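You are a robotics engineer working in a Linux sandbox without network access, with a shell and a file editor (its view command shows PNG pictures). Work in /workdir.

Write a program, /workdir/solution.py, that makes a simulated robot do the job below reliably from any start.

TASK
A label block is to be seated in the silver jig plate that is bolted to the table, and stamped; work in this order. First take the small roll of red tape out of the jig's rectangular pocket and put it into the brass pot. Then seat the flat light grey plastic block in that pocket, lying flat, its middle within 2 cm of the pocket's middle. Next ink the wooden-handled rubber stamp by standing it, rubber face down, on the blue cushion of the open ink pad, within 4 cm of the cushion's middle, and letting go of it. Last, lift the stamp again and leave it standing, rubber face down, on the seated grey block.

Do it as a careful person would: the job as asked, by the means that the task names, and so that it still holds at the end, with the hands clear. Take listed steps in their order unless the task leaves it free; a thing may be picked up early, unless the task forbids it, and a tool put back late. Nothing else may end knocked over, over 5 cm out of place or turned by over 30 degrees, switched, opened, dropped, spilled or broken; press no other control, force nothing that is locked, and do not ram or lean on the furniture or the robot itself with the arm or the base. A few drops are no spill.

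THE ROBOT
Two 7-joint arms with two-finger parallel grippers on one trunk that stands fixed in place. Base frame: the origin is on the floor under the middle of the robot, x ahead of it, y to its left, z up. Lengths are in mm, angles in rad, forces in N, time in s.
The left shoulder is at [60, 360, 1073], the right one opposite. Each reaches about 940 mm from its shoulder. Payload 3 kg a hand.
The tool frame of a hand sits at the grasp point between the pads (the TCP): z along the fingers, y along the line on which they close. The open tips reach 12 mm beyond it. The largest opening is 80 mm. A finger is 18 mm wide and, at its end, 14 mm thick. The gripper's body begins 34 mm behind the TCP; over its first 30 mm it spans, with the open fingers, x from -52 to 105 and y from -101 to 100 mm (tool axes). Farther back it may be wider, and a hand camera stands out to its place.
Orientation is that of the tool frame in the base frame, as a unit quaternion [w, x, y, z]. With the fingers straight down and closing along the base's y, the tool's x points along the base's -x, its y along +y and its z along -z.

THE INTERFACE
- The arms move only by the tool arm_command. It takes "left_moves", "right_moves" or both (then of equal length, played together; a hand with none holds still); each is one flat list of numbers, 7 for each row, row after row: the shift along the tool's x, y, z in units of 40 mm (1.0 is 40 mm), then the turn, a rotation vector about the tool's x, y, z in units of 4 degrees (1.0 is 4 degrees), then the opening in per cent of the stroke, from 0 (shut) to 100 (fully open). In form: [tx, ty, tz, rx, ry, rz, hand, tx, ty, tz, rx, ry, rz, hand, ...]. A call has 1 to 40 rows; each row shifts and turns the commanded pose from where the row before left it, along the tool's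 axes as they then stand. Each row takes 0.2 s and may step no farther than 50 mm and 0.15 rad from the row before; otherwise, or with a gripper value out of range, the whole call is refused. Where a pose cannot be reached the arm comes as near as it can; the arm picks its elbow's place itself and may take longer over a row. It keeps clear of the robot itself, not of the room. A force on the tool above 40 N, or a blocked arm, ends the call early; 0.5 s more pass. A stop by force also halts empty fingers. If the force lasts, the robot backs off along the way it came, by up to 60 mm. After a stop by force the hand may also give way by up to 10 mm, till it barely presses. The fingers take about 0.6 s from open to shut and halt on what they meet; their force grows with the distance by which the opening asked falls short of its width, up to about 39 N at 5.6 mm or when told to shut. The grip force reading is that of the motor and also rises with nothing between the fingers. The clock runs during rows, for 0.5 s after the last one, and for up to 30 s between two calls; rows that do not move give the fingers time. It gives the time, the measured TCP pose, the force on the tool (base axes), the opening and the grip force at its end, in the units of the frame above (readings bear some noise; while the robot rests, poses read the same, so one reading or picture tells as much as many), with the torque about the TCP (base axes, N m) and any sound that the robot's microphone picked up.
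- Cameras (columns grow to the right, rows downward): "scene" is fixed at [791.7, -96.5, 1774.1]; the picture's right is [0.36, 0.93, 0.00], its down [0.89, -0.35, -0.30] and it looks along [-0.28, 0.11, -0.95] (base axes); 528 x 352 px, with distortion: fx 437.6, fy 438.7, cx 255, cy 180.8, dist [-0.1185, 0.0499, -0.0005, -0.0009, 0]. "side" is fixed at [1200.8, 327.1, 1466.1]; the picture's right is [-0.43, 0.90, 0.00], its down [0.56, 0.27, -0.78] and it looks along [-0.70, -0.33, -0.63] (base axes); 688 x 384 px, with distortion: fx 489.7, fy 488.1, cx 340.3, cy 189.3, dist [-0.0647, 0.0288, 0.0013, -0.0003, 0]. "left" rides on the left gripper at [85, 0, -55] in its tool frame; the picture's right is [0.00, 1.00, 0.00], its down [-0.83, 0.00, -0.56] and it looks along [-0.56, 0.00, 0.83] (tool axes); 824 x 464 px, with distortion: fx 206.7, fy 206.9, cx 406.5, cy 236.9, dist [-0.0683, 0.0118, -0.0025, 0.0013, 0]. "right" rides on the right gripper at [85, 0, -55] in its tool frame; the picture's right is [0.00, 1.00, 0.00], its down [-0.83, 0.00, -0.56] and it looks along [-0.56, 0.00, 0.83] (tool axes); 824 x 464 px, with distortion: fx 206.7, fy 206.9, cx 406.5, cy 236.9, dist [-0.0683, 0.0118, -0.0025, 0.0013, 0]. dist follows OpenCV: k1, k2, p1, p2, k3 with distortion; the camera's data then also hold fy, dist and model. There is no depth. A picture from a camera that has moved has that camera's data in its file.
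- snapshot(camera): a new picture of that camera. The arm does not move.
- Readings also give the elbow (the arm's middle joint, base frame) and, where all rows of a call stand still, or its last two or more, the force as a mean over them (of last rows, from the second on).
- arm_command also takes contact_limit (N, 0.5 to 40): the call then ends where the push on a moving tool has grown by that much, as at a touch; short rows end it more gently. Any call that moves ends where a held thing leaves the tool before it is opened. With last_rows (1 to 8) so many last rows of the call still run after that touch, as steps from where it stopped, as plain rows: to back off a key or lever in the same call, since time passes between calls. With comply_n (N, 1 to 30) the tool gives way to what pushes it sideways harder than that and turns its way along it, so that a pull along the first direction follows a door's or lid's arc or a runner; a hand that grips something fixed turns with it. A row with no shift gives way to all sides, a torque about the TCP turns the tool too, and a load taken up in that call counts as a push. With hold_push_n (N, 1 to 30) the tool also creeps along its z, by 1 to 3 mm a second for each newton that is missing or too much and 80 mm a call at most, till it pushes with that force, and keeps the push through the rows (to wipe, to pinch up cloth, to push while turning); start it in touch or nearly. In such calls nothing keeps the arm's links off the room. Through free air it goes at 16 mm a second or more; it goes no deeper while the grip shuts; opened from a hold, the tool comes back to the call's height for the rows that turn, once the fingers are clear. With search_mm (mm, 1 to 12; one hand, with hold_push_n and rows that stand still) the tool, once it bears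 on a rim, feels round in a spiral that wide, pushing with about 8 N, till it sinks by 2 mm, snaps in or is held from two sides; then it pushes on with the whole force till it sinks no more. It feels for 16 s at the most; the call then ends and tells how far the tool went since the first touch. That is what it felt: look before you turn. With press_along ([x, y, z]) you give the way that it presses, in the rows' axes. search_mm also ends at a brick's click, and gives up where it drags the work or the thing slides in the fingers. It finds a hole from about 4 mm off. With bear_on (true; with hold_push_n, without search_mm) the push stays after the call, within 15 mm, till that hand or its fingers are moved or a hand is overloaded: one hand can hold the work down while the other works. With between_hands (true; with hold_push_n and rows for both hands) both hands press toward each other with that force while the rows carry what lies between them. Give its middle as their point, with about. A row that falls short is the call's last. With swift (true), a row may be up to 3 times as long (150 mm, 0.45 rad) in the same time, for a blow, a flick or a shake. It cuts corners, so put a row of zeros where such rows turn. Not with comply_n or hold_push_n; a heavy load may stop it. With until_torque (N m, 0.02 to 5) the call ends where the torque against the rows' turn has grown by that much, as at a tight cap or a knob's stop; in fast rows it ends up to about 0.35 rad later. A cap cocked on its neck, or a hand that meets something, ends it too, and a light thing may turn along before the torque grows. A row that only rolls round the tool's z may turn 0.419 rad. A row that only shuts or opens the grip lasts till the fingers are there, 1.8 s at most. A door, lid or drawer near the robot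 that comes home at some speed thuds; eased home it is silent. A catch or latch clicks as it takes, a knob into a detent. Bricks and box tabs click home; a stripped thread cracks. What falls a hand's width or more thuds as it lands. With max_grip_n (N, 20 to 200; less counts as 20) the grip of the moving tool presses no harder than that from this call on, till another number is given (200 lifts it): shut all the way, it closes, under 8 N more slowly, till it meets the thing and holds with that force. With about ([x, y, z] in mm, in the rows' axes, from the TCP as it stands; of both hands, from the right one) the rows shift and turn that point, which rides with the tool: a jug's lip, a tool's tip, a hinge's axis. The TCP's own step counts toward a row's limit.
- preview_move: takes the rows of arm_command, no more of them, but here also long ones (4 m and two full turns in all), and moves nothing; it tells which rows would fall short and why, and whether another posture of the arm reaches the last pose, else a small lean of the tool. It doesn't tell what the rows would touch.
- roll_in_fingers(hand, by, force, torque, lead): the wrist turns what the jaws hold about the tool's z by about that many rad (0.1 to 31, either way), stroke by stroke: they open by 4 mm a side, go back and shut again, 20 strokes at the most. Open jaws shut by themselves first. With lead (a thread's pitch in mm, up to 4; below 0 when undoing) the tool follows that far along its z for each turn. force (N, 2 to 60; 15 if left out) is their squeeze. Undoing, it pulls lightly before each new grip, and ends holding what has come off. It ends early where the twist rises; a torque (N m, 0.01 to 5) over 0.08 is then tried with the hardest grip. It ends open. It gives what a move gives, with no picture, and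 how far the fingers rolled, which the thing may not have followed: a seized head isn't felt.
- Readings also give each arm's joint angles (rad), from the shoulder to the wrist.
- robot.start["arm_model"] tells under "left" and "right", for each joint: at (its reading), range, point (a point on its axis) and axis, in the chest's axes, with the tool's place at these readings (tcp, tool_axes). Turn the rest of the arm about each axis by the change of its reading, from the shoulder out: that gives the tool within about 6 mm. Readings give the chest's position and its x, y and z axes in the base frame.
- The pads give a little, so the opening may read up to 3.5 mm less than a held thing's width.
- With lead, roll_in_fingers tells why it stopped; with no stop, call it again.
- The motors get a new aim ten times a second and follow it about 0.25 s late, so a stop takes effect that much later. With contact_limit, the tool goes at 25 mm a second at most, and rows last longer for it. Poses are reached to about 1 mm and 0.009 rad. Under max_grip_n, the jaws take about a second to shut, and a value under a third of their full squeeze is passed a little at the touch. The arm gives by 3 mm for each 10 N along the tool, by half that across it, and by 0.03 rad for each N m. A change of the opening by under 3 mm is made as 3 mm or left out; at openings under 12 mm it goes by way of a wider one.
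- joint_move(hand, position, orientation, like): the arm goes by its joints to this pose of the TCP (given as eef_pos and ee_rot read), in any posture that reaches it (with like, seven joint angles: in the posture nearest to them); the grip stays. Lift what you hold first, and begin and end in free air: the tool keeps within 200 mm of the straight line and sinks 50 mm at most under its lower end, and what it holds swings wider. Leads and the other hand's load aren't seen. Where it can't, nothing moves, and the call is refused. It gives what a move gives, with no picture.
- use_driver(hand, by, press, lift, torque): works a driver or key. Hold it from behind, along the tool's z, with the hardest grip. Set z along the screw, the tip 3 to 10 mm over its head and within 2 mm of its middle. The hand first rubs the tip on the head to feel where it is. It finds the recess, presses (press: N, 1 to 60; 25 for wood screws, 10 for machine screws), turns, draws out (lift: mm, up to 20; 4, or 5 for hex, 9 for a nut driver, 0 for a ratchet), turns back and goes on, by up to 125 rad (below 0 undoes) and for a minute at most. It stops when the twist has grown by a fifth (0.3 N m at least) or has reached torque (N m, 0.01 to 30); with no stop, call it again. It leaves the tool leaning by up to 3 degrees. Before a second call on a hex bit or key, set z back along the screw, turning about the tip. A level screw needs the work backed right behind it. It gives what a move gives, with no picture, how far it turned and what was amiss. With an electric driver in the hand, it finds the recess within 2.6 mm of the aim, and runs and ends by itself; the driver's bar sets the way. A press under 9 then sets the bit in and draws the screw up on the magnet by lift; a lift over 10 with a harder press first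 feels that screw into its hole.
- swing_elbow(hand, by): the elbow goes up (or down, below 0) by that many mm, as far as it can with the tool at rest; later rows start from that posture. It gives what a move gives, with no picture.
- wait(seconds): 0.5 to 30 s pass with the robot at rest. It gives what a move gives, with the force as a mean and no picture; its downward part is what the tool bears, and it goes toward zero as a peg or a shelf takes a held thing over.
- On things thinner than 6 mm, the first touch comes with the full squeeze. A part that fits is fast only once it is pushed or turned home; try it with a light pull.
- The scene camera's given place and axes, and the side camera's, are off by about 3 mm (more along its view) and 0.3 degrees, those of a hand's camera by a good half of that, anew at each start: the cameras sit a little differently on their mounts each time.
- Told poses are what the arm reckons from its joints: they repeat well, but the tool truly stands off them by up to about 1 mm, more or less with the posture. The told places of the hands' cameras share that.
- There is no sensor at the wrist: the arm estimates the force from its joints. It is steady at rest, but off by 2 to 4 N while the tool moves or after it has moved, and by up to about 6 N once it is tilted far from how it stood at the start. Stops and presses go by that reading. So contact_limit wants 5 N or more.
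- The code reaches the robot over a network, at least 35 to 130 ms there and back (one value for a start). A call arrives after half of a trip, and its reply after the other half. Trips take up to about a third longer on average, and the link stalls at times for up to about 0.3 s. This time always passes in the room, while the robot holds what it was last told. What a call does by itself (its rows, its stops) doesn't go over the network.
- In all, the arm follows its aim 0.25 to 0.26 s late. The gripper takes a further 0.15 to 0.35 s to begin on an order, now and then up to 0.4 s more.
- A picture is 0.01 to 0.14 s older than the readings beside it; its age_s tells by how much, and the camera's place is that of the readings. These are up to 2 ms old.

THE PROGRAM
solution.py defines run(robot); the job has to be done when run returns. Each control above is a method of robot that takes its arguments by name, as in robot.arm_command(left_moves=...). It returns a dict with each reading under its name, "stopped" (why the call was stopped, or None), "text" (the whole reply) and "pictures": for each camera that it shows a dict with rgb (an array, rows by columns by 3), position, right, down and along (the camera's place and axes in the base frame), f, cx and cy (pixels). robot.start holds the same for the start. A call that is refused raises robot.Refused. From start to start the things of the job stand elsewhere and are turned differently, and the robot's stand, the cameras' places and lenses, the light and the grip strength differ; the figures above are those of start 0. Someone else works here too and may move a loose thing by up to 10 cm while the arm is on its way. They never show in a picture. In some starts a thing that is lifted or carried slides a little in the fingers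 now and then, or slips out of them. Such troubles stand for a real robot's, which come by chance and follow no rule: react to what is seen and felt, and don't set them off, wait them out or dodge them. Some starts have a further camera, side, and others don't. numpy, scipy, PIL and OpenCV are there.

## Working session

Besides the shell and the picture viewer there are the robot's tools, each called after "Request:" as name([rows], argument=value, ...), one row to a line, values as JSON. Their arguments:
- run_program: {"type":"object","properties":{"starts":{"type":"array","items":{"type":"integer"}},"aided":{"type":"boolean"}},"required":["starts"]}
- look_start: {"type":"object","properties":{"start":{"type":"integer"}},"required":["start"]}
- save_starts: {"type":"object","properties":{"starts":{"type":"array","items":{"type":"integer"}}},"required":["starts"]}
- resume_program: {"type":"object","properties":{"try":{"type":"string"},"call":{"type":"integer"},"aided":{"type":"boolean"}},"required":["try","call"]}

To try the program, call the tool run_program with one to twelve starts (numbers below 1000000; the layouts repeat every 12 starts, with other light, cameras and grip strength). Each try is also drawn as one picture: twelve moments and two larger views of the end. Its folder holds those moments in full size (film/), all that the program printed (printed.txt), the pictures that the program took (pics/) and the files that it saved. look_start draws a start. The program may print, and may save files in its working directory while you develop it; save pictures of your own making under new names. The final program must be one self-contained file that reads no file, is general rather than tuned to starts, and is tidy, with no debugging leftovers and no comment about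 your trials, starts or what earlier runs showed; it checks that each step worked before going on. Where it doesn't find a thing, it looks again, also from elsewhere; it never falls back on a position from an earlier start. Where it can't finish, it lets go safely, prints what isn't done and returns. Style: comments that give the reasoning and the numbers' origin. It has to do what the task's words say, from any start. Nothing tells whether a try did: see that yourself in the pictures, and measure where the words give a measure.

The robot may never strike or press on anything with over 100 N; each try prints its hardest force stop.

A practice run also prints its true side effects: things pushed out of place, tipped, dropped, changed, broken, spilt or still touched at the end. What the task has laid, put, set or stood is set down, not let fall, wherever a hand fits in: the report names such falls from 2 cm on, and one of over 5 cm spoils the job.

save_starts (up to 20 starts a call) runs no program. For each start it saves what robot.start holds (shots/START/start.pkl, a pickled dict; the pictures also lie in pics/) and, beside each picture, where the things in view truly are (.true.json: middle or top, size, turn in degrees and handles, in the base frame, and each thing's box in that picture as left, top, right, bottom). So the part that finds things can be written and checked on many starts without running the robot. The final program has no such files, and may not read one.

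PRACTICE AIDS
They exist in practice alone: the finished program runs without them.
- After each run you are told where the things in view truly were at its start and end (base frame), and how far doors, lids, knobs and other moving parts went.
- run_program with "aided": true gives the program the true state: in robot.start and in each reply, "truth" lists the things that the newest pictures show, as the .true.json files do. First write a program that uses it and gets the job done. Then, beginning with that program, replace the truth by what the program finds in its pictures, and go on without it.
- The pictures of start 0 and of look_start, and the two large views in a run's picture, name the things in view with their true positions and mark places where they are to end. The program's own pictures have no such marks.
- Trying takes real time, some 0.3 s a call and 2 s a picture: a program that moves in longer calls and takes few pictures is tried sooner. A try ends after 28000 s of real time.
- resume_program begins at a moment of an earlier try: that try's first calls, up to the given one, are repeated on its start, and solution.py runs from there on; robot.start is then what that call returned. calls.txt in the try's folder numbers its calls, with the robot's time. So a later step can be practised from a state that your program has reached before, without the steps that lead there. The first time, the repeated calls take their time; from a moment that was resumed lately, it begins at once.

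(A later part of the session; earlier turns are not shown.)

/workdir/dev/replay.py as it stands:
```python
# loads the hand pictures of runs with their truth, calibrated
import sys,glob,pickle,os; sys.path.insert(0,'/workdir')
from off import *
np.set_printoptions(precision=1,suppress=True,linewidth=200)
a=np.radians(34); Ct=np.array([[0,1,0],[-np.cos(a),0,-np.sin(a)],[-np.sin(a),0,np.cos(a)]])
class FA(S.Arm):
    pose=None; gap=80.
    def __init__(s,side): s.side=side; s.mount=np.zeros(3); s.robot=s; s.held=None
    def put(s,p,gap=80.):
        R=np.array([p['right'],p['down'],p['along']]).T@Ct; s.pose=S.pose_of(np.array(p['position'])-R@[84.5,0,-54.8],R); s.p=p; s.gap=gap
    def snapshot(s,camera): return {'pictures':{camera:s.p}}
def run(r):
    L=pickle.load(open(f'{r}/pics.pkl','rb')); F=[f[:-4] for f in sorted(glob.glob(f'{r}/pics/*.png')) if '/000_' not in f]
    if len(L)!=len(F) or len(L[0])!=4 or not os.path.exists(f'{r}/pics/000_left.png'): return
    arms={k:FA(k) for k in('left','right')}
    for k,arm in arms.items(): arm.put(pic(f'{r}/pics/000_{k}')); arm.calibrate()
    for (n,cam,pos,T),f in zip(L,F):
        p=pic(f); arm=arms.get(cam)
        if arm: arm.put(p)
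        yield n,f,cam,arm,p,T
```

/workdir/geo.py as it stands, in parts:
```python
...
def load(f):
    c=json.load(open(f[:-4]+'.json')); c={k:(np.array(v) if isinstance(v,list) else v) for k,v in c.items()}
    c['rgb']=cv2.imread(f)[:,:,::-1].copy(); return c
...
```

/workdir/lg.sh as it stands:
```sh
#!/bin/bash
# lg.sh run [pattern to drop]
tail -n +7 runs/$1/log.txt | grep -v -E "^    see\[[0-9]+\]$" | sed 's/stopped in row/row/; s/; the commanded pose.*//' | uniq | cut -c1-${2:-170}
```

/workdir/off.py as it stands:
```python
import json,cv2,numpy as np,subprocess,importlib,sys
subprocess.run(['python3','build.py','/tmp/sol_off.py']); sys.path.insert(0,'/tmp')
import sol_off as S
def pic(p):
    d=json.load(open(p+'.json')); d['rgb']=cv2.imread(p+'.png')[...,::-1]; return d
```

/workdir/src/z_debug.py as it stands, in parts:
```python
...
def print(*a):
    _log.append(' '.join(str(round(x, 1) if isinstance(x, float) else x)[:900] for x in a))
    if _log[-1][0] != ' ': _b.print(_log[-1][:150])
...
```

Request:
run_program(starts=[34,35,36,37,38,39,40,41,42,43,44,45], aided=true)

```text
start 34: the program ran to its end; ended at 271 s after 164 calls; force stops 0; side effects: none; picture: runs/028_start34/film.png
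truly, at the start (base frame, mm): insulating tape middle [660.0, -231.0, 799.0], turned -90.0 degrees; brass oil pot middle [634.0, 80.0, 820.0], turned -131.0 degrees; plastic test coupon middle [612.0, -76.0, 786.0], turned -90.0 degrees; pocket of the coupon jig top [660.0, -250.0, 790.0], turned -90.0 degrees; rubber stamp middle [871.0, 18.0, 819.0], turned -155.0 degrees; ink pad top [661.0, 350.0, 794.0], turned -159.0 degrees; ink pad middle [674.0, 316.0, 788.0], turned -159.0 degrees; green start button middle [590.0, -635.0, 873.0], slid to -0.0 (shut 0.0, open 5.0); spindle tool middle [899.0, 323.0, 849.0], turned 43.0 degrees; speed dial middle [720.0, -670.0, 874.0], turned to 90.0 degrees (shut 0.0, open 270.0); red stop button middle [590.0, -700.0, 873.0], slid to -0.0 (shut 0.0, open 5.0)
truly, at the end (base frame, mm): insulating tape middle [634.0, 81.0, 815.0], turned -90.0 degrees; brass oil pot middle [634.0, 80.0, 820.0], turned -131.0 degrees; plastic test coupon middle [662.0, -250.0, 796.0], turned -90.0 degrees; pocket of the coupon jig top [660.0, -250.0, 790.0], turned -90.0 degrees; rubber stamp middle [659.0, -251.0, 841.0], turned -90.0 degrees; ink pad top [661.0, 350.0, 794.0], turned -159.0 degrees; green start button middle [590.0, -635.0, 873.0], slid to -0.0 (shut 0.0, open 5.0); red stop button middle [590.0, -700.0, 873.0], slid to -0.0 (shut 0.0, open 5.0); vacuum valve lever middle [595.0, -828.0, 889.0], turned to 0.0 degrees (shut 0.0, open 90.0)
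truly, parts that move: green start button slides from 0 (shut) to 5 (open) mm: -0 at the start, -0 to -0 on the way, -0 at the end; speed dial turns from 0 (shut) to 270 (open) degrees: 90 at the start, 90 to 90 on the way, 90 at the end; red stop button slides from 0 (shut) to 5 (open) mm: -0 at the start, -0 to -0 on the way, -0 at the end; vacuum valve lever turns from 0 (shut) to 90 (open) degrees: 0 at the start, 0 to 0 on the way, 0 at the end; spindle shaft turns from 0 (shut) to 360 (open) degrees: 0 at the start, 0 to 0 on the way, 0 at the end
A setback: things do not stay where they are.
All done.
END t 271.2 calls 164 cpu 43

start 35: the program ran to its end; ended at 242 s after 142 calls; force stops 0; side effects: none; picture: runs/028_start35/film.png
truly, at the start (base frame, mm): insulating tape middle [717.0, -239.0, 799.0], turned -150.0 degrees; brass oil pot middle [729.0, 170.0, 820.0], turned -166.0 degrees; plastic test coupon middle [647.0, -63.0, 786.0], turned -90.0 degrees; pocket of the coupon jig top [710.0, -250.0, 790.0], turned -90.0 degrees; rubber stamp middle [873.0, -9.0, 819.0], turned -127.0 degrees; ink pad top [648.0, 276.0, 794.0], turned 0.0 degrees; ink pad middle [648.0, 312.0, 788.0], turned 0.0 degrees
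truly, at the end (base frame, mm): insulating tape middle [730.0, 168.0, 814.0], turned 60.0 degrees; brass oil pot middle [730.0, 169.0, 820.0], turned -166.0 degrees; plastic test coupon middle [712.0, -250.0, 796.0], turned -90.0 degrees; pocket of the coupon jig top [710.0, -250.0, 790.0], turned -90.0 degrees; rubber stamp middle [710.0, -250.0, 841.0], turned -93.0 degrees; ink pad top [648.0, 276.0, 794.0], turned 0.0 degrees; green start button middle [640.0, -635.0, 873.0], slid to -0.0 (shut 0.0, open 5.0); red stop button middle [640.0, -700.0, 873.0], slid to -0.0 (shut 0.0, open 5.0); vacuum valve lever middle [645.0, -828.0, 889.0], turned to 0.0 degrees (shut 0.0, open 90.0)
truly, parts that move: green start button slides from 0 (shut) to 5 (open) mm: -0 at the start, -0 to -0 on the way, -0 at the end; red stop button slides from 0 (shut) to 5 (open) mm: -0 at the start, -0 to -0 on the way, -0 at the end; vacuum valve lever turns from 0 (shut) to 90 (open) degrees: 0 at the start, 0 to 0 on the way, 0 at the end; speed dial turns from 0 (shut) to 270 (open) degrees: 90 at the start, 90 to 90 on the way, 90 at the end; spindle shaft turns from 0 (shut) to 360 (open) degrees: 0 at the start, 0 to 0 on the way, 0 at the end
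All done.
END t 242.2 calls 142 cpu 35

start 36: the program ran to its end; ended at 242 s after 139 calls; force stops 0; side effects: none; picture: runs/028_start36/film.png
truly, at the start (base frame, mm): insulating tape middle [656.0, -194.0, 799.0], turned 28.0 degrees; brass oil pot middle [682.0, 135.0, 820.0], turned 138.0 degrees; plastic test coupon middle [630.0, -14.0, 786.0], turned -90.0 degrees; pocket of the coupon jig top [660.0, -200.0, 790.0], turned -90.0 degrees; rubber stamp middle [802.0, 83.0, 819.0], turned -7.0 degrees; ink pad top [635.0, 288.0, 794.0], turned 38.0 degrees; ink pad middle [612.0, 317.0, 788.0], turned 38.0 degrees; green start button middle [590.0, -585.0, 873.0], slid to -0.0 (shut 0.0, open 5.0)
truly, at the end (base frame, mm): insulating tape middle [683.0, 134.0, 815.0], turned 46.0 degrees; brass oil pot middle [682.0, 133.0, 820.0], turned 138.0 degrees; plastic test coupon middle [662.0, -201.0, 796.0], turned -90.0 degrees; pocket of the coupon jig top [660.0, -200.0, 790.0], turned -90.0 degrees; rubber stamp middle [663.0, -204.0, 841.0], turned 86.0 degrees; ink pad top [635.0, 288.0, 794.0], turned 38.0 degrees; red stop button middle [590.0, -650.0, 873.0], slid to -0.0 (shut 0.0, open 5.0); green start button middle [590.0, -585.0, 873.0], slid to -0.0 (shut 0.0, open 5.0); vacuum valve lever middle [595.0, -778.0, 889.0], turned to 0.0 degrees (shut 0.0, open 90.0)
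truly, parts that move: green start button slides from 0 (shut) to 5 (open) mm: -0 at the start, -0 to -0 on the way, -0 at the end; red stop button slides from 0 (shut) to 5 (open) mm: -0 at the start, -0 to -0 on the way, -0 at the end; vacuum valve lever turns from 0 (shut) to 90 (open) degrees: 0 at the start, 0 to 0 on the way, 0 at the end; speed dial turns from 0 (shut) to 270 (open) degrees: 90 at the start, 90 to 90 on the way, 90 at the end
All done.
END t 241.9 calls 139 cpu 35

start 37: the program ran to its end; ended at 227 s after 135 calls; force stops 0; side effects: none; picture: runs/028_start37/film.png
truly, at the start (base frame, mm): insulating tape middle [664.0, -252.0, 799.0], turned -23.0 degrees; brass oil pot middle [814.0, 12.0, 820.0], turned -179.0 degrees; plastic test coupon middle [586.0, 109.0, 786.0], turned -90.0 degrees; pocket of the coupon jig top [660.0, -250.0, 790.0], turned -90.0 degrees; rubber stamp middle [737.0, 157.0, 819.0], turned -64.0 degrees; ink pad top [620.0, 313.0, 794.0], turned -172.0 degrees; ink pad middle [625.0, 277.0, 788.0], turned -172.0 degrees
truly, at the end (base frame, mm): insulating tape middle [814.0, 14.0, 815.0], turned 31.0 degrees; brass oil pot middle [813.0, 12.0, 820.0], turned -179.0 degrees; plastic test coupon middle [662.0, -249.0, 796.0], turned -90.0 degrees; pocket of the coupon jig top [660.0, -250.0, 790.0], turned -90.0 degrees; rubber stamp middle [661.0, -249.0, 841.0], turned 88.0 degrees; ink pad top [620.0, 313.0, 794.0], turned -172.0 degrees; green start button middle [590.0, -635.0, 873.0], slid to -0.0 (shut 0.0, open 5.0); red stop button middle [590.0, -700.0, 873.0], slid to -0.0 (shut 0.0, open 5.0); vacuum valve lever middle [595.0, -828.0, 889.0], turned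 to 0.0 degrees (shut 0.0, open 90.0)
truly, parts that move: green start button slides from 0 (shut) to 5 (open) mm: -0 at the start, -0 to -0 on the way, -0 at the end; red stop button slides from 0 (shut) to 5 (open) mm: -0 at the start, -0 to -0 on the way, -0 at the end; vacuum valve lever turns from 0 (shut) to 90 (open) degrees: 0 at the start, 0 to 0 on the way, 0 at the end; speed dial turns from 0 (shut) to 270 (open) degrees: 90 at the start, 90 to 90 on the way, 90 at the end
All done.
END t 227.2 calls 135 cpu 34

start 38: the program ran to its end; ended at 239 s after 144 calls; force stops 0; side effects: none; picture: runs/028_start38/film.png
truly, at the start (base frame, mm): insulating tape middle [667.0, -285.0, 799.0], turned 95.0 degrees; brass oil pot middle [808.0, -105.0, 820.0], turned -163.0 degrees; plastic test coupon middle [619.0, 90.0, 786.0], turned -90.0 degrees; pocket of the coupon jig top [660.0, -300.0, 790.0], turned -90.0 degrees; rubber stamp middle [754.0, 98.0, 819.0], turned -101.0 degrees; ink pad top [687.0, 263.0, 794.0], turned 67.0 degrees; ink pad middle [653.0, 277.0, 788.0], turned 67.0 degrees; spindle tool middle [899.0, 273.0, 849.0], turned 43.0 degrees
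truly, at the end (base frame, mm): insulating tape middle [808.0, -107.0, 815.0], turned -149.0 degrees; brass oil pot middle [808.0, -106.0, 820.0], turned -163.0 degrees; plastic test coupon middle [662.0, -301.0, 796.0], turned -90.0 degrees; pocket of the coupon jig top [660.0, -300.0, 790.0], turned -90.0 degrees; rubber stamp middle [658.0, -298.0, 841.0], turned -95.0 degrees; ink pad top [687.0, 263.0, 794.0], turned 67.0 degrees; green start button middle [590.0, -685.0, 873.0], slid to -0.0 (shut 0.0, open 5.0); red stop button middle [590.0, -750.0, 873.0], slid to -0.0 (shut 0.0, open 5.0); vacuum valve lever middle [595.0, -878.0, 889.0], turned to 0.0 degrees (shut 0.0, open 90.0)
truly, parts that move: green start button slides from 0 (shut) to 5 (open) mm: -0 at the start, -0 to -0 on the way, -0 at the end; red stop button slides from 0 (shut) to 5 (open) mm: -0 at the start, -0 to -0 on the way, -0 at the end; vacuum valve lever turns from 0 (shut) to 90 (open) degrees: 0 at the start, 0 to 0 on the way, 0 at the end; speed dial turns from 0 (shut) to 270 (open) degrees: 90 at the start, 90 to 90 on the way, 90 at the end; spindle shaft turns from 0 (shut) to 360 (open) degrees: 0 at the start, 0 to 0 on the way, 0 at the end
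All done.
END t 238.9 calls 144 cpu 35

start 39: the program ran to its end; ended at 259 s after 146 calls; force stops 0; side effects: none; picture: runs/028_start39/film.png
truly, at the start (base frame, mm): insulating tape middle [609.0, -232.0, 799.0], turned -128.0 degrees; brass oil pot middle [665.0, 80.0, 820.0], turned -81.0 degrees; plastic test coupon middle [575.0, -56.0, 786.0], turned -90.0 degrees; pocket of the coupon jig top [610.0, -250.0, 790.0], turned -90.0 degrees; rubber stamp middle [773.0, 39.0, 819.0], turned -109.0 degrees; ink pad top [517.0, 211.0, 794.0], turned -87.0 degrees; ink pad middle [553.0, 213.0, 788.0], turned -87.0 degrees; spindle tool middle [849.0, 323.0, 849.0], turned 43.0 degrees; green start button middle [540.0, -635.0, 873.0], slid to -0.0 (shut 0.0, open 5.0)
truly, at the end (base frame, mm): insulating tape middle [668.0, 80.0, 814.0], turned -150.0 degrees; brass oil pot middle [666.0, 80.0, 820.0], turned -81.0 degrees; plastic test coupon middle [612.0, -250.0, 796.0], turned -90.0 degrees; pocket of the coupon jig top [610.0, -250.0, 790.0], turned -90.0 degrees; rubber stamp middle [610.0, -250.0, 841.0], turned -90.0 degrees; ink pad top [517.0, 211.0, 794.0], turned -87.0 degrees; green start button middle [540.0, -635.0, 873.0], slid to -0.0 (shut 0.0, open 5.0); red stop button middle [540.0, -700.0, 873.0], slid to -0.0 (shut 0.0, open 5.0); vacuum valve lever middle [545.0, -828.0, 889.0], turned to 0.0 degrees (shut 0.0, open 90.0); speed dial middle [670.0, -670.0, 874.0], turned to 90.0 degrees (shut 0.0, open 270.0)
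truly, parts that move: green start button slides from 0 (shut) to 5 (open) mm: -0 at the start, -0 to -0 on the way, -0 at the end; red stop button slides from 0 (shut) to 5 (open) mm: -0 at the start, -0 to -0 on the way, -0 at the end; vacuum valve lever turns from 0 (shut) to 90 (open) degrees: 0 at the start, 0 to 0 on the way, 0 at the end; speed dial turns from 0 (shut) to 270 (open) degrees: 90 at the start, 90 to 90 on the way, 90 at the end
All done.
END t 258.9 calls 146 cpu 35

start 40: the program ran to its end; ended at 335 s after 199 calls; force stops 0; side effects: none; picture: runs/028_start40/film.png
truly, at the start (base frame, mm): insulating tape middle [702.0, -225.0, 799.0], turned 136.0 degrees; brass oil pot middle [745.0, 197.0, 820.0], turned 11.0 degrees; plastic test coupon middle [668.0, 33.0, 786.0], turned -90.0 degrees; pocket of the coupon jig top [710.0, -200.0, 790.0], turned -90.0 degrees; rubber stamp middle [887.0, -9.0, 819.0], turned 52.0 degrees; ink pad top [712.0, 307.0, 794.0], turned 9.0 degrees; ink pad middle [706.0, 343.0, 788.0], turned 9.0 degrees; spindle tool middle [949.0, 373.0, 849.0], turned 43.0 degrees
truly, at the end (base frame, mm): insulating tape middle [743.0, 196.0, 814.0], turned 75.0 degrees; brass oil pot middle [744.0, 197.0, 820.0], turned 11.0 degrees; plastic test coupon middle [712.0, -200.0, 796.0], turned -90.0 degrees; pocket of the coupon jig top [710.0, -200.0, 790.0], turned -90.0 degrees; rubber stamp middle [710.0, -197.0, 841.0], turned 91.0 degrees; ink pad top [712.0, 307.0, 794.0], turned 9.0 degrees; red stop button middle [640.0, -650.0, 873.0], slid to -0.0 (shut 0.0, open 5.0); green start button middle [640.0, -585.0, 873.0], slid to -0.0 (shut 0.0, open 5.0); vacuum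 valve lever middle [645.0, -778.0, 889.0], turned to 0.0 degrees (shut 0.0, open 90.0)
truly, parts that move: red stop button slides from 0 (shut) to 5 (open) mm: -0 at the start, -0 to -0 on the way, -0 at the end; green start button slides from 0 (shut) to 5 (open) mm: -0 at the start, -0 to -0 on the way, -0 at the end; vacuum valve lever turns from 0 (shut) to 90 (open) degrees: 0 at the start, 0 to 0 on the way, 0 at the end; speed dial turns from 0 (shut) to 270 (open) degrees: 90 at the start, 90 to 90 on the way, 90 at the end; spindle shaft turns from 0 (shut) to 360 (open) degrees: 0 at the start, 0 to 0 on the way, 0 at the end
A setback: the stamp catches on something on its way down.
All done.
END t 335.2 calls 199 cpu 48

start 41: the program ran to its end; ended at 232 s after 147 calls; force stops 1, the hardest at 40 N; side effects: none; picture: runs/028_start41/film.png
truly, at the start (base frame, mm): insulating tape middle [256.0, -610.0, 799.0], turned 52.0 degrees; brass oil pot middle [531.0, -472.0, 820.0], turned -46.0 degrees; plastic test coupon middle [353.0, -408.0, 786.0], turned -135.0 degrees; pocket of the coupon jig top [255.0, -608.0, 790.0], turned -135.0 degrees; rubber stamp middle [612.0, -522.0, 819.0], turned -61.0 degrees; ink pad top [560.0, -190.0, 794.0], turned -159.0 degrees; green start button middle [-67.0, -831.0, 873.0], slid to -0.0 (shut 0.0, open 5.0); speed dial middle [0.0, -948.0, 874.0], turned to 90.0 degrees (shut 0.0, open 270.0); red stop button middle [-113.0, -877.0, 873.0], slid to -0.0 (shut 0.0, open 5.0); vacuum pump switch middle [-99.0, -1047.0, 877.0], turned to 0.0 degrees (shut 0.0, open 90.0); vacuum valve lever middle [-200.0, -971.0, 889.0], turned to 0.0 degrees (shut 0.0, open 90.0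); ink pad middle [573.0, -223.0, 788.0], turned -159.0 degrees; spindle plug middle [68.0, -823.0, 700.0], turned 135.0 degrees
truly, at the end (base frame, mm): insulating tape middle [530.0, -473.0, 814.0], turned 0.0 degrees; brass oil pot middle [531.0, -472.0, 820.0], turned -46.0 degrees; plastic test coupon middle [253.0, -608.0, 796.0], turned 45.0 degrees; pocket of the coupon jig top [255.0, -608.0, 790.0], turned -135.0 degrees; rubber stamp middle [255.0, -609.0, 841.0], turned 43.0 degrees; ink pad top [560.0, -190.0, 794.0], turned -159.0 degrees; green start button middle [-67.0, -831.0, 873.0], slid to -0.0 (shut 0.0, open 5.0); speed dial middle [0.0, -948.0, 874.0], turned to 90.0 degrees (shut 0.0, open 270.0); red stop button middle [-113.0, -877.0, 873.0], slid to -0.0 (shut 0.0, open 5.0); vacuum pump switch middle [-99.0, -1047.0, 877.0], turned to 0.0 degrees (shut 0.0, open 90.0); vacuum valve lever middle [-200.0, -971.0, 889.0], turned to 0.0 degrees (shut 0.0, open 90.0)
truly, parts that move: green start button slides from 0 (shut) to 5 (open) mm: -0 at the start, -0 to -0 on the way, -0 at the end; speed dial turns from 0 (shut) to 270 (open) degrees: 90 at the start, 90 to 90 on the way, 90 at the end; red stop button slides from 0 (shut) to 5 (open) mm: -0 at the start, -0 to -0 on the way, -0 at the end; vacuum pump switch turns from 0 (shut) to 90 (open) degrees: 0 at the start, 0 to 0 on the way, 0 at the end; vacuum valve lever turns from 0 (shut) to 90 (open) degrees: 0 at the start, 0 to 0 on the way, 0 at the end; spindle shaft turns from 0 (shut) to 360 (open) degrees: 0 at the start, 0 to 0 on the way, 0 at the end
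All done.
END t 231.9 calls 147 cpu 37

start 42: the program ran to its end; ended at 223 s after 139 calls; force stops 0; side effects: none; picture: runs/028_start42/film.png
truly, at the start (base frame, mm): insulating tape middle [611.0, -208.0, 799.0], turned 176.0 degrees; brass oil pot middle [626.0, 147.0, 820.0], turned -98.0 degrees; plastic test coupon middle [567.0, -52.0, 786.0], turned -90.0 degrees; pocket of the coupon jig top [610.0, -200.0, 790.0], turned -90.0 degrees; rubber stamp middle [829.0, 102.0, 819.0], turned 112.0 degrees; ink pad top [671.0, 446.0, 794.0], turned 30.0 degrees; ink pad middle [653.0, 477.0, 788.0], turned 30.0 degrees; spindle tool middle [849.0, 373.0, 849.0], turned 43.0 degrees; green start button middle [540.0, -585.0, 873.0], slid to -0.0 (shut 0.0, open 5.0)
truly, at the end (base frame, mm): insulating tape middle [625.0, 144.0, 814.0], turned -150.0 degrees; brass oil pot middle [626.0, 147.0, 820.0], turned -98.0 degrees; plastic test coupon middle [612.0, -200.0, 796.0], turned -90.0 degrees; pocket of the coupon jig top [610.0, -200.0, 790.0], turned -90.0 degrees; rubber stamp middle [611.0, -200.0, 841.0], turned 91.0 degrees; ink pad top [671.0, 446.0, 794.0], turned 30.0 degrees; red stop button middle [540.0, -650.0, 873.0], slid to -0.0 (shut 0.0, open 5.0); green start button middle [540.0, -585.0, 873.0], slid to -0.0 (shut 0.0, open 5.0); vacuum valve lever middle [545.0, -778.0, 889.0], turned to 0.0 degrees (shut 0.0, open 90.0); speed dial middle [670.0, -620.0, 874.0], turned to 90.0 degrees (shut 0.0, open 270.0); vacuum pump switch middle [670.0, -760.0, 877.0], turned to 0.0 degrees (shut 0.0, open 90.0)
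truly, parts that move: green start button slides from 0 (shut) to 5 (open) mm: -0 at the start, -0 to -0 on the way, -0 at the end; red stop button slides from 0 (shut) to 5 (open) mm: -0 at the start, -0 to -0 on the way, -0 at the end; vacuum valve lever turns from 0 (shut) to 90 (open) degrees: 0 at the start, 0 to 0 on the way, 0 at the end; speed dial turns from 0 (shut) to 270 (open) degrees: 90 at the start, 90 to 90 on the way, 90 at the end; vacuum pump switch turns from 0 (shut) to 90 (open) degrees: 0 at the start, 0 to 0 on the way, 0 at the end; spindle shaft turns from 0 (shut) to 360 (open) degrees: 0 at the start, 0 to 0 on the way, 0 at the end
All done.
END t 223.3 calls 139 cpu 33

start 43: the program ran to its end; ended at 332 s after 189 calls; force stops 0; side effects: none; picture: runs/028_start43/film.png
truly, at the start (base frame, mm): insulating tape middle [708.0, -319.0, 799.0], turned 152.0 degrees; brass oil pot middle [778.0, 60.0, 820.0], turned 51.0 degrees; plastic test coupon middle [639.0, -114.0, 786.0], turned -90.0 degrees; pocket of the coupon jig top [710.0, -300.0, 790.0], turned -90.0 degrees; rubber stamp middle [737.0, -61.0, 819.0], turned -109.0 degrees; ink pad top [709.0, 192.0, 794.0], turned -20.0 degrees; ink pad middle [721.0, 226.0, 788.0], turned -20.0 degrees; spindle tool middle [949.0, 273.0, 849.0], turned 43.0 degrees
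truly, at the end (base frame, mm): insulating tape middle [778.0, 57.0, 814.0], turned -121.0 degrees; brass oil pot middle [779.0, 60.0, 820.0], turned 51.0 degrees; plastic test coupon middle [712.0, -299.0, 796.0], turned -90.0 degrees; pocket of the coupon jig top [710.0, -300.0, 790.0], turned -90.0 degrees; rubber stamp middle [710.0, -301.0, 841.0], turned 90.0 degrees; ink pad top [709.0, 192.0, 794.0], turned -20.0 degrees; green start button middle [640.0, -685.0, 873.0], slid to -0.0 (shut 0.0, open 5.0); red stop button middle [640.0, -750.0, 873.0], slid to -0.0 (shut 0.0, open 5.0)
truly, parts that move: green start button slides from 0 (shut) to 5 (open) mm: -0 at the start, -0 to -0 on the way, -0 at the end; red stop button slides from 0 (shut) to 5 (open) mm: -0 at the start, -0 to -0 on the way, -0 at the end; speed dial turns from 0 (shut) to 270 (open) degrees: 90 at the start, 90 to 90 on the way, 90 at the end; spindle shaft turns from 0 (shut) to 360 (open) degrees: 0 at the start, 0 to 0 on the way, 0 at the end
A setback: the tape slipped out of the fingers.
A setback: the tape slipped out of the fingers.
All done.
END t 331.9 calls 189 cpu 40

start 44: the program ran to its end; ended at 327 s after 191 calls; force stops 0; side effects: none; picture: runs/028_start44/film.png
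truly, at the start (base frame, mm): insulating tape middle [648.0, -246.0, 799.0], turned 135.0 degrees; brass oil pot middle [670.0, 100.0, 820.0], turned -90.0 degrees; plastic test coupon middle [597.0, -47.0, 786.0], turned -90.0 degrees; pocket of the coupon jig top [660.0, -250.0, 790.0], turned -90.0 degrees; rubber stamp middle [854.0, 10.0, 819.0], turned 4.0 degrees; ink pad top [696.0, 220.0, 794.0], turned 30.0 degrees; ink pad middle [678.0, 251.0, 788.0], turned 30.0 degrees; green start button middle [590.0, -635.0, 873.0], slid to -0.0 (shut 0.0, open 5.0)
truly, at the end (base frame, mm): insulating tape middle [672.0, 100.0, 814.0], turned 30.0 degrees; brass oil pot middle [670.0, 100.0, 820.0], turned -90.0 degrees; plastic test coupon middle [662.0, -250.0, 796.0], turned -90.0 degrees; pocket of the coupon jig top [660.0, -250.0, 790.0], turned -90.0 degrees; rubber stamp middle [659.0, -249.0, 841.0], turned 46.0 degrees; ink pad top [696.0, 220.0, 794.0], turned 30.0 degrees; green start button middle [590.0, -635.0, 873.0], slid to -0.0 (shut 0.0, open 5.0); red stop button middle [590.0, -700.0, 873.0], slid to -0.0 (shut 0.0, open 5.0); vacuum valve lever middle [595.0, -828.0, 889.0], turned to 0.0 degrees (shut 0.0, open 90.0)
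truly, parts that move: green start button slides from 0 (shut) to 5 (open) mm: -0 at the start, -0 to -0 on the way, -0 at the end; red stop button slides from 0 (shut) to 5 (open) mm: -0 at the start, -0 to -0 on the way, -0 at the end; vacuum valve lever turns from 0 (shut) to 90 (open) degrees: 0 at the start, 0 to 0 on the way, 0 at the end; speed dial turns from 0 (shut) to 270 (open) degrees: 90 at the start, 90 to 90 on the way, 90 at the end
A setback: things do not stay where they are.
A setback: things do not stay where they are.
All done.
END t 327.4 calls 191 cpu 55

start 45: the program ran to its end; ended at 279 s after 152 calls; force stops 0; side effects: none; picture: runs/028_start45/film.png
truly, at the start (base frame, mm): insulating tape middle [670.0, -281.0, 799.0], turned -109.0 degrees; brass oil pot middle [715.0, 131.0, 820.0], turned -9.0 degrees; plastic test coupon middle [597.0, 117.0, 786.0], turned -90.0 degrees; pocket of the coupon jig top [660.0, -250.0, 790.0], turned -90.0 degrees; rubber stamp middle [742.0, -82.0, 819.0], turned 130.0 degrees; ink pad top [662.0, 274.0, 794.0], turned -57.0 degrees; ink pad middle [692.0, 294.0, 788.0], turned -57.0 degrees
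truly, at the end (base frame, mm): insulating tape middle [716.0, 130.0, 815.0], turned 30.0 degrees; brass oil pot middle [715.0, 131.0, 820.0], turned -9.0 degrees; plastic test coupon middle [662.0, -250.0, 796.0], turned -90.0 degrees; pocket of the coupon jig top [660.0, -250.0, 790.0], turned -90.0 degrees; rubber stamp middle [658.0, -255.0, 841.0], turned 89.0 degrees; ink pad top [662.0, 274.0, 794.0], turned -57.0 degrees; green start button middle [590.0, -635.0, 873.0], slid to -0.0 (shut 0.0, open 5.0); red stop button middle [590.0, -700.0, 873.0], slid to -0.0 (shut 0.0, open 5.0); vacuum valve lever middle [595.0, -828.0, 889.0], turned to 0.0 degrees (shut 0.0, open 90.0)
truly, parts that move: green start button slides from 0 (shut) to 5 (open) mm: -0 at the start, -0 to -0 on the way, -0 at the end; red stop button slides from 0 (shut) to 5 (open) mm: -0 at the start, -0 to -0 on the way, -0 at the end; vacuum valve lever turns from 0 (shut) to 90 (open) degrees: 0 at the start, 0 to 0 on the way, 0 at the end; speed dial turns from 0 (shut) to 270 (open) degrees: 90 at the start, 90 to 90 on the way, 90 at the end; spindle shaft turns from 0 (shut) to 360 (open) degrees: 0 at the start, 0 to 0 on the way, 0 at the end
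All done.
END t 278.9 calls 152 cpu 38
```

```bash
cd /workdir && echo 34; ./lg.sh 028_start34 150; echo; echo 44; ./lg.sh 028_start44 150
```

```text
34
    see[12] | pad e[3.2 5. ] 1.0d ±13 | jig e[2.7 6.4] 0.0d ±13 | block e[2.8 5.5] 0.1d ±13 | pot e[4.4 4.8] ±13 | tape e[2.8 5.2] ±13 | stamp e[2.9 5
  > survey [12] t=12
    see[13] | pad e[3.3 5. ] 1.0d ±13 | block e[2.7 5.6] -0.0d ±13 | tape e[2.4 5.6] ±13
  > transfer [13] t=12 tape pot
    see[16] | tape e[-2.8 -0.2] ±5
      hop right off 1
    see[21] | tape e[ 0.2 -0.9] ±5
  > pick [22] t=41 right [ 663.1 -232.7  811.4  165.    30.     0. ]
  > set_down [26] t=48 right
      true tape [751. -75. 837.] yaw -90 tilt 90  [29]
    hold tape moved [1.  0.  1.2] -0.4d err [0.7 0.3 0.3] tilt 89 true 90
    touch [31] short by [ 0.1 -0.6 11.6]
      true tape [750. -75. 810.] yaw -90 tilt 90  [34]
    see[34] | tape e[ 2.1 -1.1] ±5 LYING
  > transfer [34] t=58 tape pot
    see[37] | tape e[-0.5 -2.5] ±5 LYING
  > pick [38] t=65 right [749.5 -77.5 837.   90.3   0.    0. ]
  > set_down [42] t=72 right
      true tape [638.  87. 907.] yaw -90 tilt 90  [45]
    hold tape  err [-0.3 -1.9  1.1] tilt 90 true 90
    see[45] | pot e[-0.9 -0.6] ±6
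    touch [47] short by [ 0.9 -0.3 12.5]
      true tape [634.  81. 815.] yaw -90 tilt 90  [50]
    see[50] | tape e[-0.9 -1.6] ±6 LYING
    see[53] | jig e[-0.6 -0.3] 0.0d ±6
    see[56] | block e[-0.3 -1.2] -0.1d ±6
  > press [56] t=94 [563.6 -77.2 780. ] 90.0
    see[59] | block e[-0.6  0.1] -0.1d ±5
    touch [63] short by [-0.3 -0.2  5.4]
    under hand[64] True off [-0.6  0.1]
    rub dz 0.4 by [-47.5  -1.1  -0.4]
      true block [566. -77. 786.] yaw -91 tilt 0  [69]
    see[69] | block e[-0.3 -0.4] 0.1d ±6
  > scoop [69] t=111 right -1
  > lay [78] t=125 right [ 650.5 -250.3  845.9   90.     0.    45. ]
    touch [81] short by [-0.7  0.1  4.6]
  > settle_block [88] t=139
      hop right off 2
      true block [ 662. -250.  796.] yaw -90 tilt 0  [93]
    on jig [-0.9 -2. ] 1.5 err [-0.6 -1.3]
  > press [93] t=147 [ 659.4 -250.3  790. ] 90.0
    touch [100] short by [ 0.3 -0.1  5.3]
  > transfer [101] t=159 stamp pad
    see[106] | stamp e[ 1.  -0.8] -0.8d ±5
    see[109] | stamp e[-2.4  0.2] -0.7d ±5
    see[112] | stamp e[ 0.4 -0.9] -0.6d ±6
    see[115] | stamp e[-1.2 -0.6] -1.8d ±5
A setback: things do not stay where they are.
  > survey [117] t=183
  > transfer [120] t=191 stamp pad
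    see[123] | stamp e[-0.9 -0.4] -0.7d ±6
  > pick [124] t=202 left [870.1  17.6 840.    0.   30.    0. ]
  > set_down [128] t=210 left
      true stamp [664. 355. 859.] yaw -157 tilt 0  [131]
    hold stamp  err [-0.7  0.1 -0.1] tilt 0 true 0
    see[131] | pad e[-4.4  0.7] 0.6d ±5
    touch [133] short by [-0.3 -0.4 12.4]
      true stamp [657. 350. 833.] yaw -158 tilt 0  [136]
    see[136] | stamp e[0.4 0.4] 17.4d ±6
  > transfer [136] t=221 stamp block
      hop left off 1
    see[141] | stamp e[ 0.8 -2.3] 3.3d ±6
    see[144] | stamp e[ 1.  -2.3] 2.7d ±6
  > pick [145] t=240 left [ 658.   347.7  854.  -105.    30.     0. ]
  > set_down [149] t=248 left
      true stamp [ 663. -251.  863.] yaw -90 tilt 3  [152]
    hold stamp  err [-0.2  0.4  3.3] tilt 0 true 3
    touch [154] short by [-0.2  0.4 16.5]
      true stamp [ 659. -251.  841.] yaw -90 tilt 0  [157]
    see[157] | stamp e[ 1.2 -1.8] 2.2d ±6
  > survey [159] t=263
      hop left off 1
All done.
END t 271.2 calls 164 cpu 43

44
    see[12] | pad e[ 0.9 -1.6] -0.9d ±12 | jig e[-0.2 -0.8] 0.1d ±12 | block e[ 0.1 -1.2] 0.2d ±12 | pot e[ 1.  -2.1] ±12 | tape e[ 0.7 -0.8] ±12 | st
  > survey [12] t=12
    see[13] | tape e[ 0.9 -0.7] ±12 | stamp e[-0.6 -1.5] -0.1d ±12
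  > transfer [13] t=12 tape pot
      hop right off 12
    see[18] | tape e[ 0.4 -0.4] ±5
  > pick [19] t=29 right [ 646.3 -244.3  811.4  -45.    30.     0. ]
  > set_down [23] t=36 right
      true tape [701. -26. 836.] yaw 79 tilt 90  [26]
    hold tape  err [-0.4  0.9 -1. ] tilt 90 true 90
    touch [28] short by [ 0.4 -0.1 11.6]
      true tape [698. -27. 811.] yaw -150 tilt 90  [31]
    see[31] | tape e[0.1 1.6] ±5 LYING
  > transfer [31] t=47 tape pot
    see[34] | tape e[-0.4  0.2] ±5 LYING
  > pick [35] t=54 right [691.8 -30.2 836.1  30.6  15.    0. ]
  > set_down [39] t=62 right
      true tape [671.  98. 905.] yaw 33 tilt 90  [42]
    hold tape  err [-0.4  0.3  0.8] tilt 90 true 90
    see[42] | pot e[-0.5  0.3] ±6
    touch [44] short by [ 0.1 -0.3 12.6]
      true tape [672. 100. 814.] yaw 30 tilt 90  [47]
    see[47] | tape e[-2.5  0.3] ±6 LYING
    see[50] | jig e[-0.1  0.4] 0.5d ±6
    see[53] | block e[-0.4 -0. ] 0.2d ±6
  > press [53] t=84 [563.4 -47.1 780. ] 90.2
    see[56] | block e[-1.1  0.1] -0.3d ±5
    touch [60] short by [0.3 0.2 5.2]
    under hand[61] True off [-1.1  0.1]
    rub dz 0.2 by [-32.8  -0.3   0.5]
      true block [565. -48. 786.] yaw -89 tilt 0  [66]
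    see[66] | block e[-0.2 -0.2] -0.1d ±6
  > scoop [66] t=101 right -1
      hop right off 0
  > lay [77] t=122 right [ 651.1 -249.7  845.9   90.5    0.    45. ]
    touch [80] short by [-0.2  0.2  5.1]
  > settle_block [87] t=136
      hop right off 2
      true block [ 661. -250.  796.] yaw -90 tilt 0  [92]
    on jig [0. 0.] 1.5 err [-1.1  0.4]
  > press [92] t=144 [ 659.9 -249.6  790. ] 90.5
    touch [99] short by [ 0.3 -0.9  5.2]
  > transfer [100] t=156 stamp pad
    see[103] | stamp e[-1.2  0.1] 1.4d ±5
  > pick [104] t=161 right [852.8  10.1 840.   15.   45.    0. ]
  > set_down [108] t=169 right
      true stamp [699. 219. 857.] yaw 28 tilt 1  [111]
    hold stamp  err [-1.1 -0.3  0.9] tilt 0 true 1
    see[111] | pad e[-4.  -3.4] 0.8d ±5
    touch [113] short by [-0.5  0.5 12.6]
      true stamp [688. 224. 833.] yaw 30 tilt 0  [116]
    see[116] | stamp e[0.8 1.3] 0.9d ±5
  > transfer [116] t=179 stamp block
      hop right off 1
    see[123] | stamp e[-0.8  1.4] -1.2d ±6
      hop left off 4
    see[128] | stamp e[0.1 1. ] -3.0d ±5
      hop left off 0
    see[133] | stamp e[-0.3  0.7] -2.8d ±5
      hop left off 0
    see[138] | stamp e[ 1.1 -0.6] -8.3d ±5
A setback: things do not stay where they are.
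  > survey [140] t=227
      hop left off 0
  > transfer [145] t=233 stamp block
    see[148] | stamp e[-0.2  1.5] -1.4d ±5
      hop left off 4
    see[153] | stamp e[0.5 0.6] -3.7d ±5
      hop left off 0
    see[158] | stamp e[-0.4  1.5] -1.6d ±5
      hop left off 5
    see[163] | stamp e[0.2 0.9] -2.2d ±5
A setback: things do not stay where they are.
  > survey [165] t=280
  > transfer [168] t=285 stamp block
    see[171] | stamp e[0.3 0.1] -1.1d ±6
  > pick [172] t=296 left [688.3 224.1 854.  -45.   30.    0. ]
  > set_down [176] t=304 left
      true stamp [ 659. -250.  868.] yaw 46 tilt 0  [179]
    hold stamp  err [ 0.6 -0.4 -1. ] tilt 0 true 0
    touch [181] short by [-0.1 -1.4 11.2]
      true stamp [ 659. -249.  841.] yaw 46 tilt 0  [184]
    see[184] | stamp e[-1.9  0.7] -1.0d ±5
  > survey [186] t=319
      hop left off 0
All done.
END t 327.4 calls 191 cpu 55
```

```bash
cd /workdir && echo 40; ./lg.sh 028_start40 150 | tail -n 62; echo; echo 41; ./lg.sh 028_start41 200 | grep -B6 -A8 STOP
```

```text
40
    see[72] | block e[-0.6  1.2] 0.4d ±6
    see[75] | block e[-0.4  1.4] 0.4d ±6
  > press [75] t=130 [613.1 117.3 780. ] 90.1
    see[78] | block e[-0.2  1.2] 0.5d ±6
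    touch [82] short by [-0.5 -0.4  5.4]
    under hand[83] True off [-0.2  1.2]
    rub dz 0.4 by [-47.2   0.4  -0.3]
      true block [616. 117. 786.] yaw -90 tilt 0  [88]
    see[88] | block e[-1.2  1.7] -0.3d ±6
  > scoop [88] t=149 right -1
      hop right off 2
  > lay [101] t=175 right [ 700.4 -197.7  845.9   90.1    0.    45. ]
    touch [104] short by [-0.  -0.4  6.5]
  > settle_block [111] t=190
      true block [ 712. -200.  796.] yaw -90 tilt 0  [114]
    on jig [-3. -4.] 0.0 err [ 1.3 -0.7]
  > press [114] t=193 [ 709.3 -197.7  790. ] 90.1
    touch [121] short by [-0.4  0.4  5.5]
  > transfer [122] t=206 stamp pad
    see[127] | stamp e[-2.5  0.6] -0.1d ±5
  > pick [128] t=222 left [884.5  -8.4 840.  -15.   45.    0. ]
  > set_down [132] t=230 left
      true stamp [714. 305. 857.] yaw 8 tilt 0  [135]
    hold stamp  err [-2.2  3.6 -0.5] tilt 0 true 0
    see[135] | pad e[-4.   2.6] -0.3d ±5
    touch [137] short by [ 0.3 -0.2 11.8]
      true stamp [710. 306. 833.] yaw 8 tilt 0  [140]
    see[140] | stamp e[-1.7 -0.4] -0.6d ±5
  > transfer [140] t=241 stamp block
    see[143] | stamp e[-1.6  0.3] -1.6d ±5
  > pick [144] t=248 left [708.4 306.3 854.  -75.   45.    0. ]
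  > set_down [148] t=256 left
      true stamp [ 711. -198.  856.] yaw 79 tilt 4  [151]
    hold stamp  err [-1.6  1.3  8.7] tilt 0 true 4
    touch [153] short by [ 0.1 -0.9 22.4]
      true stamp [ 711. -200.  858.] yaw 45 tilt 4  [157]
    hold stamp  err [-1.3  2.5  8.4] tilt 0 true 4
    touch [159] short by [ 0.3 -0.3 22.2]
      true stamp [ 708. -200.  858.] yaw 0 tilt 4  [163]
    hold stamp  err [1.2 2.1 8.4] tilt 0 true 4
    touch [165] short by [ 0.4 -0.3 22.5]
A setback: the stamp catches on something on its way down.
  > put_away [166] t=280 left
  > set_down [166] t=280 left
      true stamp [677. -28. 819.] yaw -2 tilt 0  [169]
    hold stamp moved [12.6  0.  19.9] -3.1d err [-0.8  0.5  4.2] tilt 3 true 0
      STOP 171 row 1 (left hand): the held thing left the tool
  > survey [173] t=288
      hop left off 0
    see[178] | stamp e[-2.2  3.6] 3.2d ±13
  > transfer [178] t=295 stamp block
    see[181] | stamp e[-0.9 -0.7] 0.2d ±6
  > pick [182] t=308 right [676.1 -28.7 840.  -15.    0.    0. ]
  > set_down [186] t=316 right
      true stamp [ 709. -197.  866.] yaw 90 tilt 0  [189]
    hold stamp  err [-0.3 -0.8 -0.2] tilt 0 true 0
    touch [191] short by [ 0.6 -0.2 12.5]
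      true stamp [ 710. -197.  841.] yaw 91 tilt 0  [194]
    see[194] | stamp e[0.5 0.1] -2.8d ±6
  > survey [196] t=329
All done.
END t 335.2 calls 199 cpu 48

41
      true tape [ 530. -473.  814.] yaw 0 tilt 90  [48]
    see[48] | tape e[2.2 0.5] ±6 LYING
    see[51] | jig e[-0.3 -0.4] 0.2d ±6
    see[54] | block e[-0.4  0.1] -0.1d ±6
  > press [54] t=84 [ 441.5 -284.8  780. ] 45.0
    see[57] | block e[-0.5  0.6] 0.0d ±5
      STOP 61 row 8 (right hand): the force on the tool passed its limit at 40 N (the readings are from after the stop)
    touch [61] short by [0.3 0.4 5.3]
    under hand[62] True off [-0.5  0.6]
    rub dz 0.3 by [ 88.8 122.2  -0.2]
      true block [ 440. -292.  786.] yaw -135 tilt 0  [67]
    see[67] | block e[-1.1  0.3] -0.3d ±6
  > press [67] t=105 [ 443.4 -282.   780. ] 45.0
    see[70] | block e[-1.1  0.6] -0.1d ±5
    touch [74] short by [-0.1  0.4  5.4]
```

```bash
cd /workdir && python3 - <<'E'
import pickle,glob,re,numpy as np
c=pickle.load(open('runs/028_start41/calls.pkl','rb'))
for n,k,kw,r in c:
    if n in (59,60,61,63):
        print(n,k,{a:(np.round(np.reshape(b,(-1,7)),2).tolist() if 'moves' in a else b) for a,b in kw.items()} if n==61 else '', {q:v for q,v in r.items() if q in('right_eef_pos','right_force','stopped','right_finger_gap')})
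import collections
S=collections.Counter()
for f in sorted(glob.glob('runs/02[5-8]_*/calls.pkl')):
    for n,k,kw,r in pickle.load(open(f,'rb')):
        s=r.get('stopped')
        if s: S[re.sub(r'row \d+ \(\w+ hand\)','',s)[:120]]+=1
for s,n in S.most_common(20): print(n,s)
E
grep -l "40 N" runs/*/log.txt | head -20; cat dev/t_two.py
```

```text
59 arm_command  {'stopped': None, 'right_eef_pos': [358.4, -412.4, 866.0], 'right_force': [0.2, -2.0, 0.6], 'right_finger_gap': 65.6}
60 arm_command  {'stopped': None, 'right_eef_pos': [357.2, -412.8, 831.3], 'right_force': [0.2, 0.3, 1.6], 'right_finger_gap': 65.6}
61 arm_command {'right_moves': [[-0.03, -0.0, 0.09, 0.0, -0.01, 0.0, 82.5], [-0.03, -0.0, 0.09, 0.0, -0.01, 0.0, 82.5], [-0.03, -0.0, 0.09, 0.0, -0.01, 0.0, 82.5], [-0.03, -0.0, 0.09, 0.0, -0.01, 0.0, 82.5], [-0.03, -0.0, 0.09, 0.0, -0.01, 0.0, 82.5], [-0.03, 0.0, 0.09, 0.0, -0.01, 0.0, 82.5], [-0.03, 0.0, 0.09, 0.0, -0.01, 0.0, 82.5], [-0.03, 0.0, 0.09, 0.0, -0.01, 0.0, 82.5]], 'contact_limit': 6.0} {'stopped': 'stopped in row 8 (right hand): the force on the tool passed its limit at 40 N (the readings are from after the stop); the commanded pose is now the measured one', 'right_eef_pos': [358.4, -412.6, 806.2], 'right_force': [-0.9, 0.3, 0.4], 'right_finger_gap': 65.6}
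63 arm_command  {'stopped': None, 'right_eef_pos': [447.2, -292.1, 806.2], 'right_force': [-1.9, -0.9, 3.6], 'right_finger_gap': 65.6}
213 stopped in : the force on the tool changed by as much as was asked; the commanded pose now lies on the row's line, as fa
12 stopped in : the held thing left the tool; the commanded pose is now the measured one
1 stopped in : the force on the tool passed its limit at 40 N (the readings are from after the stop); the commanded pose i
runs/015_start5/log.txt
runs/015_start7/log.txt
runs/017_start7/log.txt
runs/018_start7/log.txt
runs/020_start0/log.txt
runs/028_start41/log.txt
import sys; sys.path.insert(0,'/workdir/dev')
from t_stamp import *
out=[]
for a in sys.argv[1:]:
    r,ns=a.split(':'); ns=[int(x) for x in ns.split(',')]
    for n,f,cam,arm,p,T in run('runs/'+r):
        if n in ns: print(f); im=np.asarray(p['rgb']); out.append(cv2.resize(im,(824,int(824*im.shape[0]/im.shape[1])),interpolation=cv2.INTER_CUBIC))
cv2.imwrite('/tmp/a.png',np.vstack(out)[...,::-1])
```

```bash
cd /workdir && cat dev/t_stamp.py | head -50; python3 dev/t_two.py 028_start40:151,169
```

```text
import sys; sys.path.insert(0,'/workdir/dev')
from replay import *; import data
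def bench(r):
    lay=int(r.split('start')[1])%12; b=S.Bench(); b.find_top(S.View(pic(f'{r}/pics/000_scene'))); T=data.truth_of(lay)
    for n,k in(('pad','cushion'),('jig','jig'),('block','block'),('pot','pot')): b.things[n]=S.Thing(n,(*T[k][:2],780),S.turn('z',T[k][3]),5)
    return b
def view(cam,arm,p):
    return arm.view() if arm else S.View(p)
if __name__=='__main__':
  out=[]
  for r,ns in(('runs/022_start19',(108,111)),('runs/022_start20',(152,153))):
    b=bench(r); b.things['block']=S.Thing('block',b.things['jig'].at+10*S.UP,b.things['jig'].axes)
    for n,f,cam,arm,p,T in run(r):
        if n in ns:
            v=view(cam,arm,p); im=np.repeat(v.light[...,None],3,2).astype(np.uint8)//2
            for i,m in enumerate(S.patches(v,'stamp')): im[m]=[(0,0,255),(0,255,0),(255,0,0),(0,255,255),(255,0,255),(255,255,0)][i%6]
            th=b.find_coloured(v,'stamp',0.3)
            if th is not None:
                print(n,th.at,th.upright); c,_=cv2.findContours(v.outline(th.parts()).astype(np.uint8),0,1); cv2.drawContours(im,c,-1,(255,255,255),1)
            out.append(cv2.resize(im,(884,524)))
  cv2.imwrite('/tmp/a.png',np.vstack([np.hstack(out[:2]),np.hstack(out[2:])]))
runs/028_start40/pics/182_left
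runs/028_start40/pics/201_left
```

View /tmp/a.png

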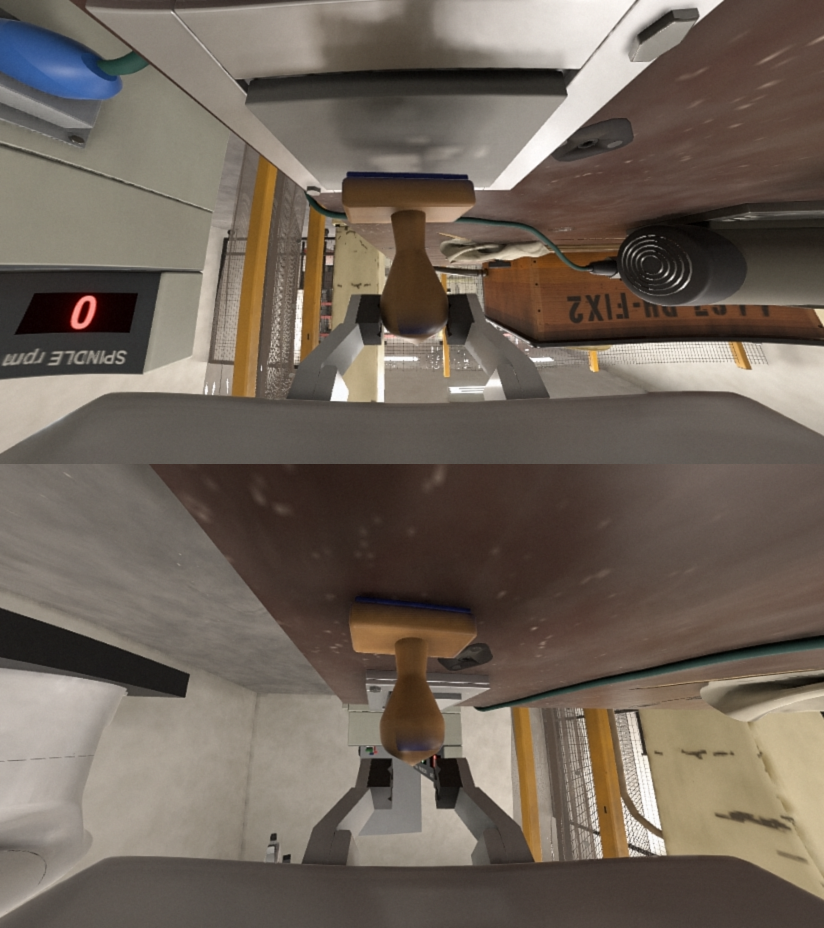

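```bash
cd /workdir && cat dev/replay.py; ls dev
```

```text
# loads the hand pictures of runs with their truth, calibrated
import sys,glob,pickle,os; sys.path.insert(0,'/workdir')
from off import *
np.set_printoptions(precision=1,suppress=True,linewidth=200)
a=np.radians(34); Ct=np.array([[0,1,0],[-np.cos(a),0,-np.sin(a)],[-np.sin(a),0,np.cos(a)]])
class FA(S.Arm):
    pose=None; gap=80.
    def __init__(s,side): s.side=side; s.mount=np.zeros(3); s.robot=s; s.held=None
    def put(s,p,gap=80.):
        R=np.array([p['right'],p['down'],p['along']]).T@Ct; s.pose=S.pose_of(np.array(p['position'])-R@[84.5,0,-54.8],R); s.p=p; s.gap=gap
    def snapshot(s,camera): return {'pictures':{camera:s.p}}
def run(r):
    L=pickle.load(open(f'{r}/pics.pkl','rb')); F=[f[:-4] for f in sorted(glob.glob(f'{r}/pics/*.png')) if '/000_' not in f]
    if len(L)!=len(F) or len(L[0])!=4 or not os.path.exists(f'{r}/pics/000_left.png'): return
    arms={k:FA(k) for k in('left','right')}
    for k,arm in arms.items(): arm.put(pic(f'{r}/pics/000_{k}')); arm.calibrate()
    for (n,cam,pos,T),f in zip(L,F):
        p=pic(f); arm=arms.get(cam)
        if arm: arm.put(p)
        yield n,f,cam,arm,p,T
base.py
clear.py
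ik1.py
p1.py
p2.py
p3.py
p4.py
p5.py
replay.py
src_v1
src_v2
stamp_shape.py
stamp_shape2.py
stamp_test.py
t_absent.py
t_block.py
t_cal.py
t_hold.py
t_jig.py
t_reg.py
t_stamp.py
t_two.py
x2.py
x_force.py
x_jig.py
x_joints.py
x_probe.py
x_rub.py
x_watch.py
```

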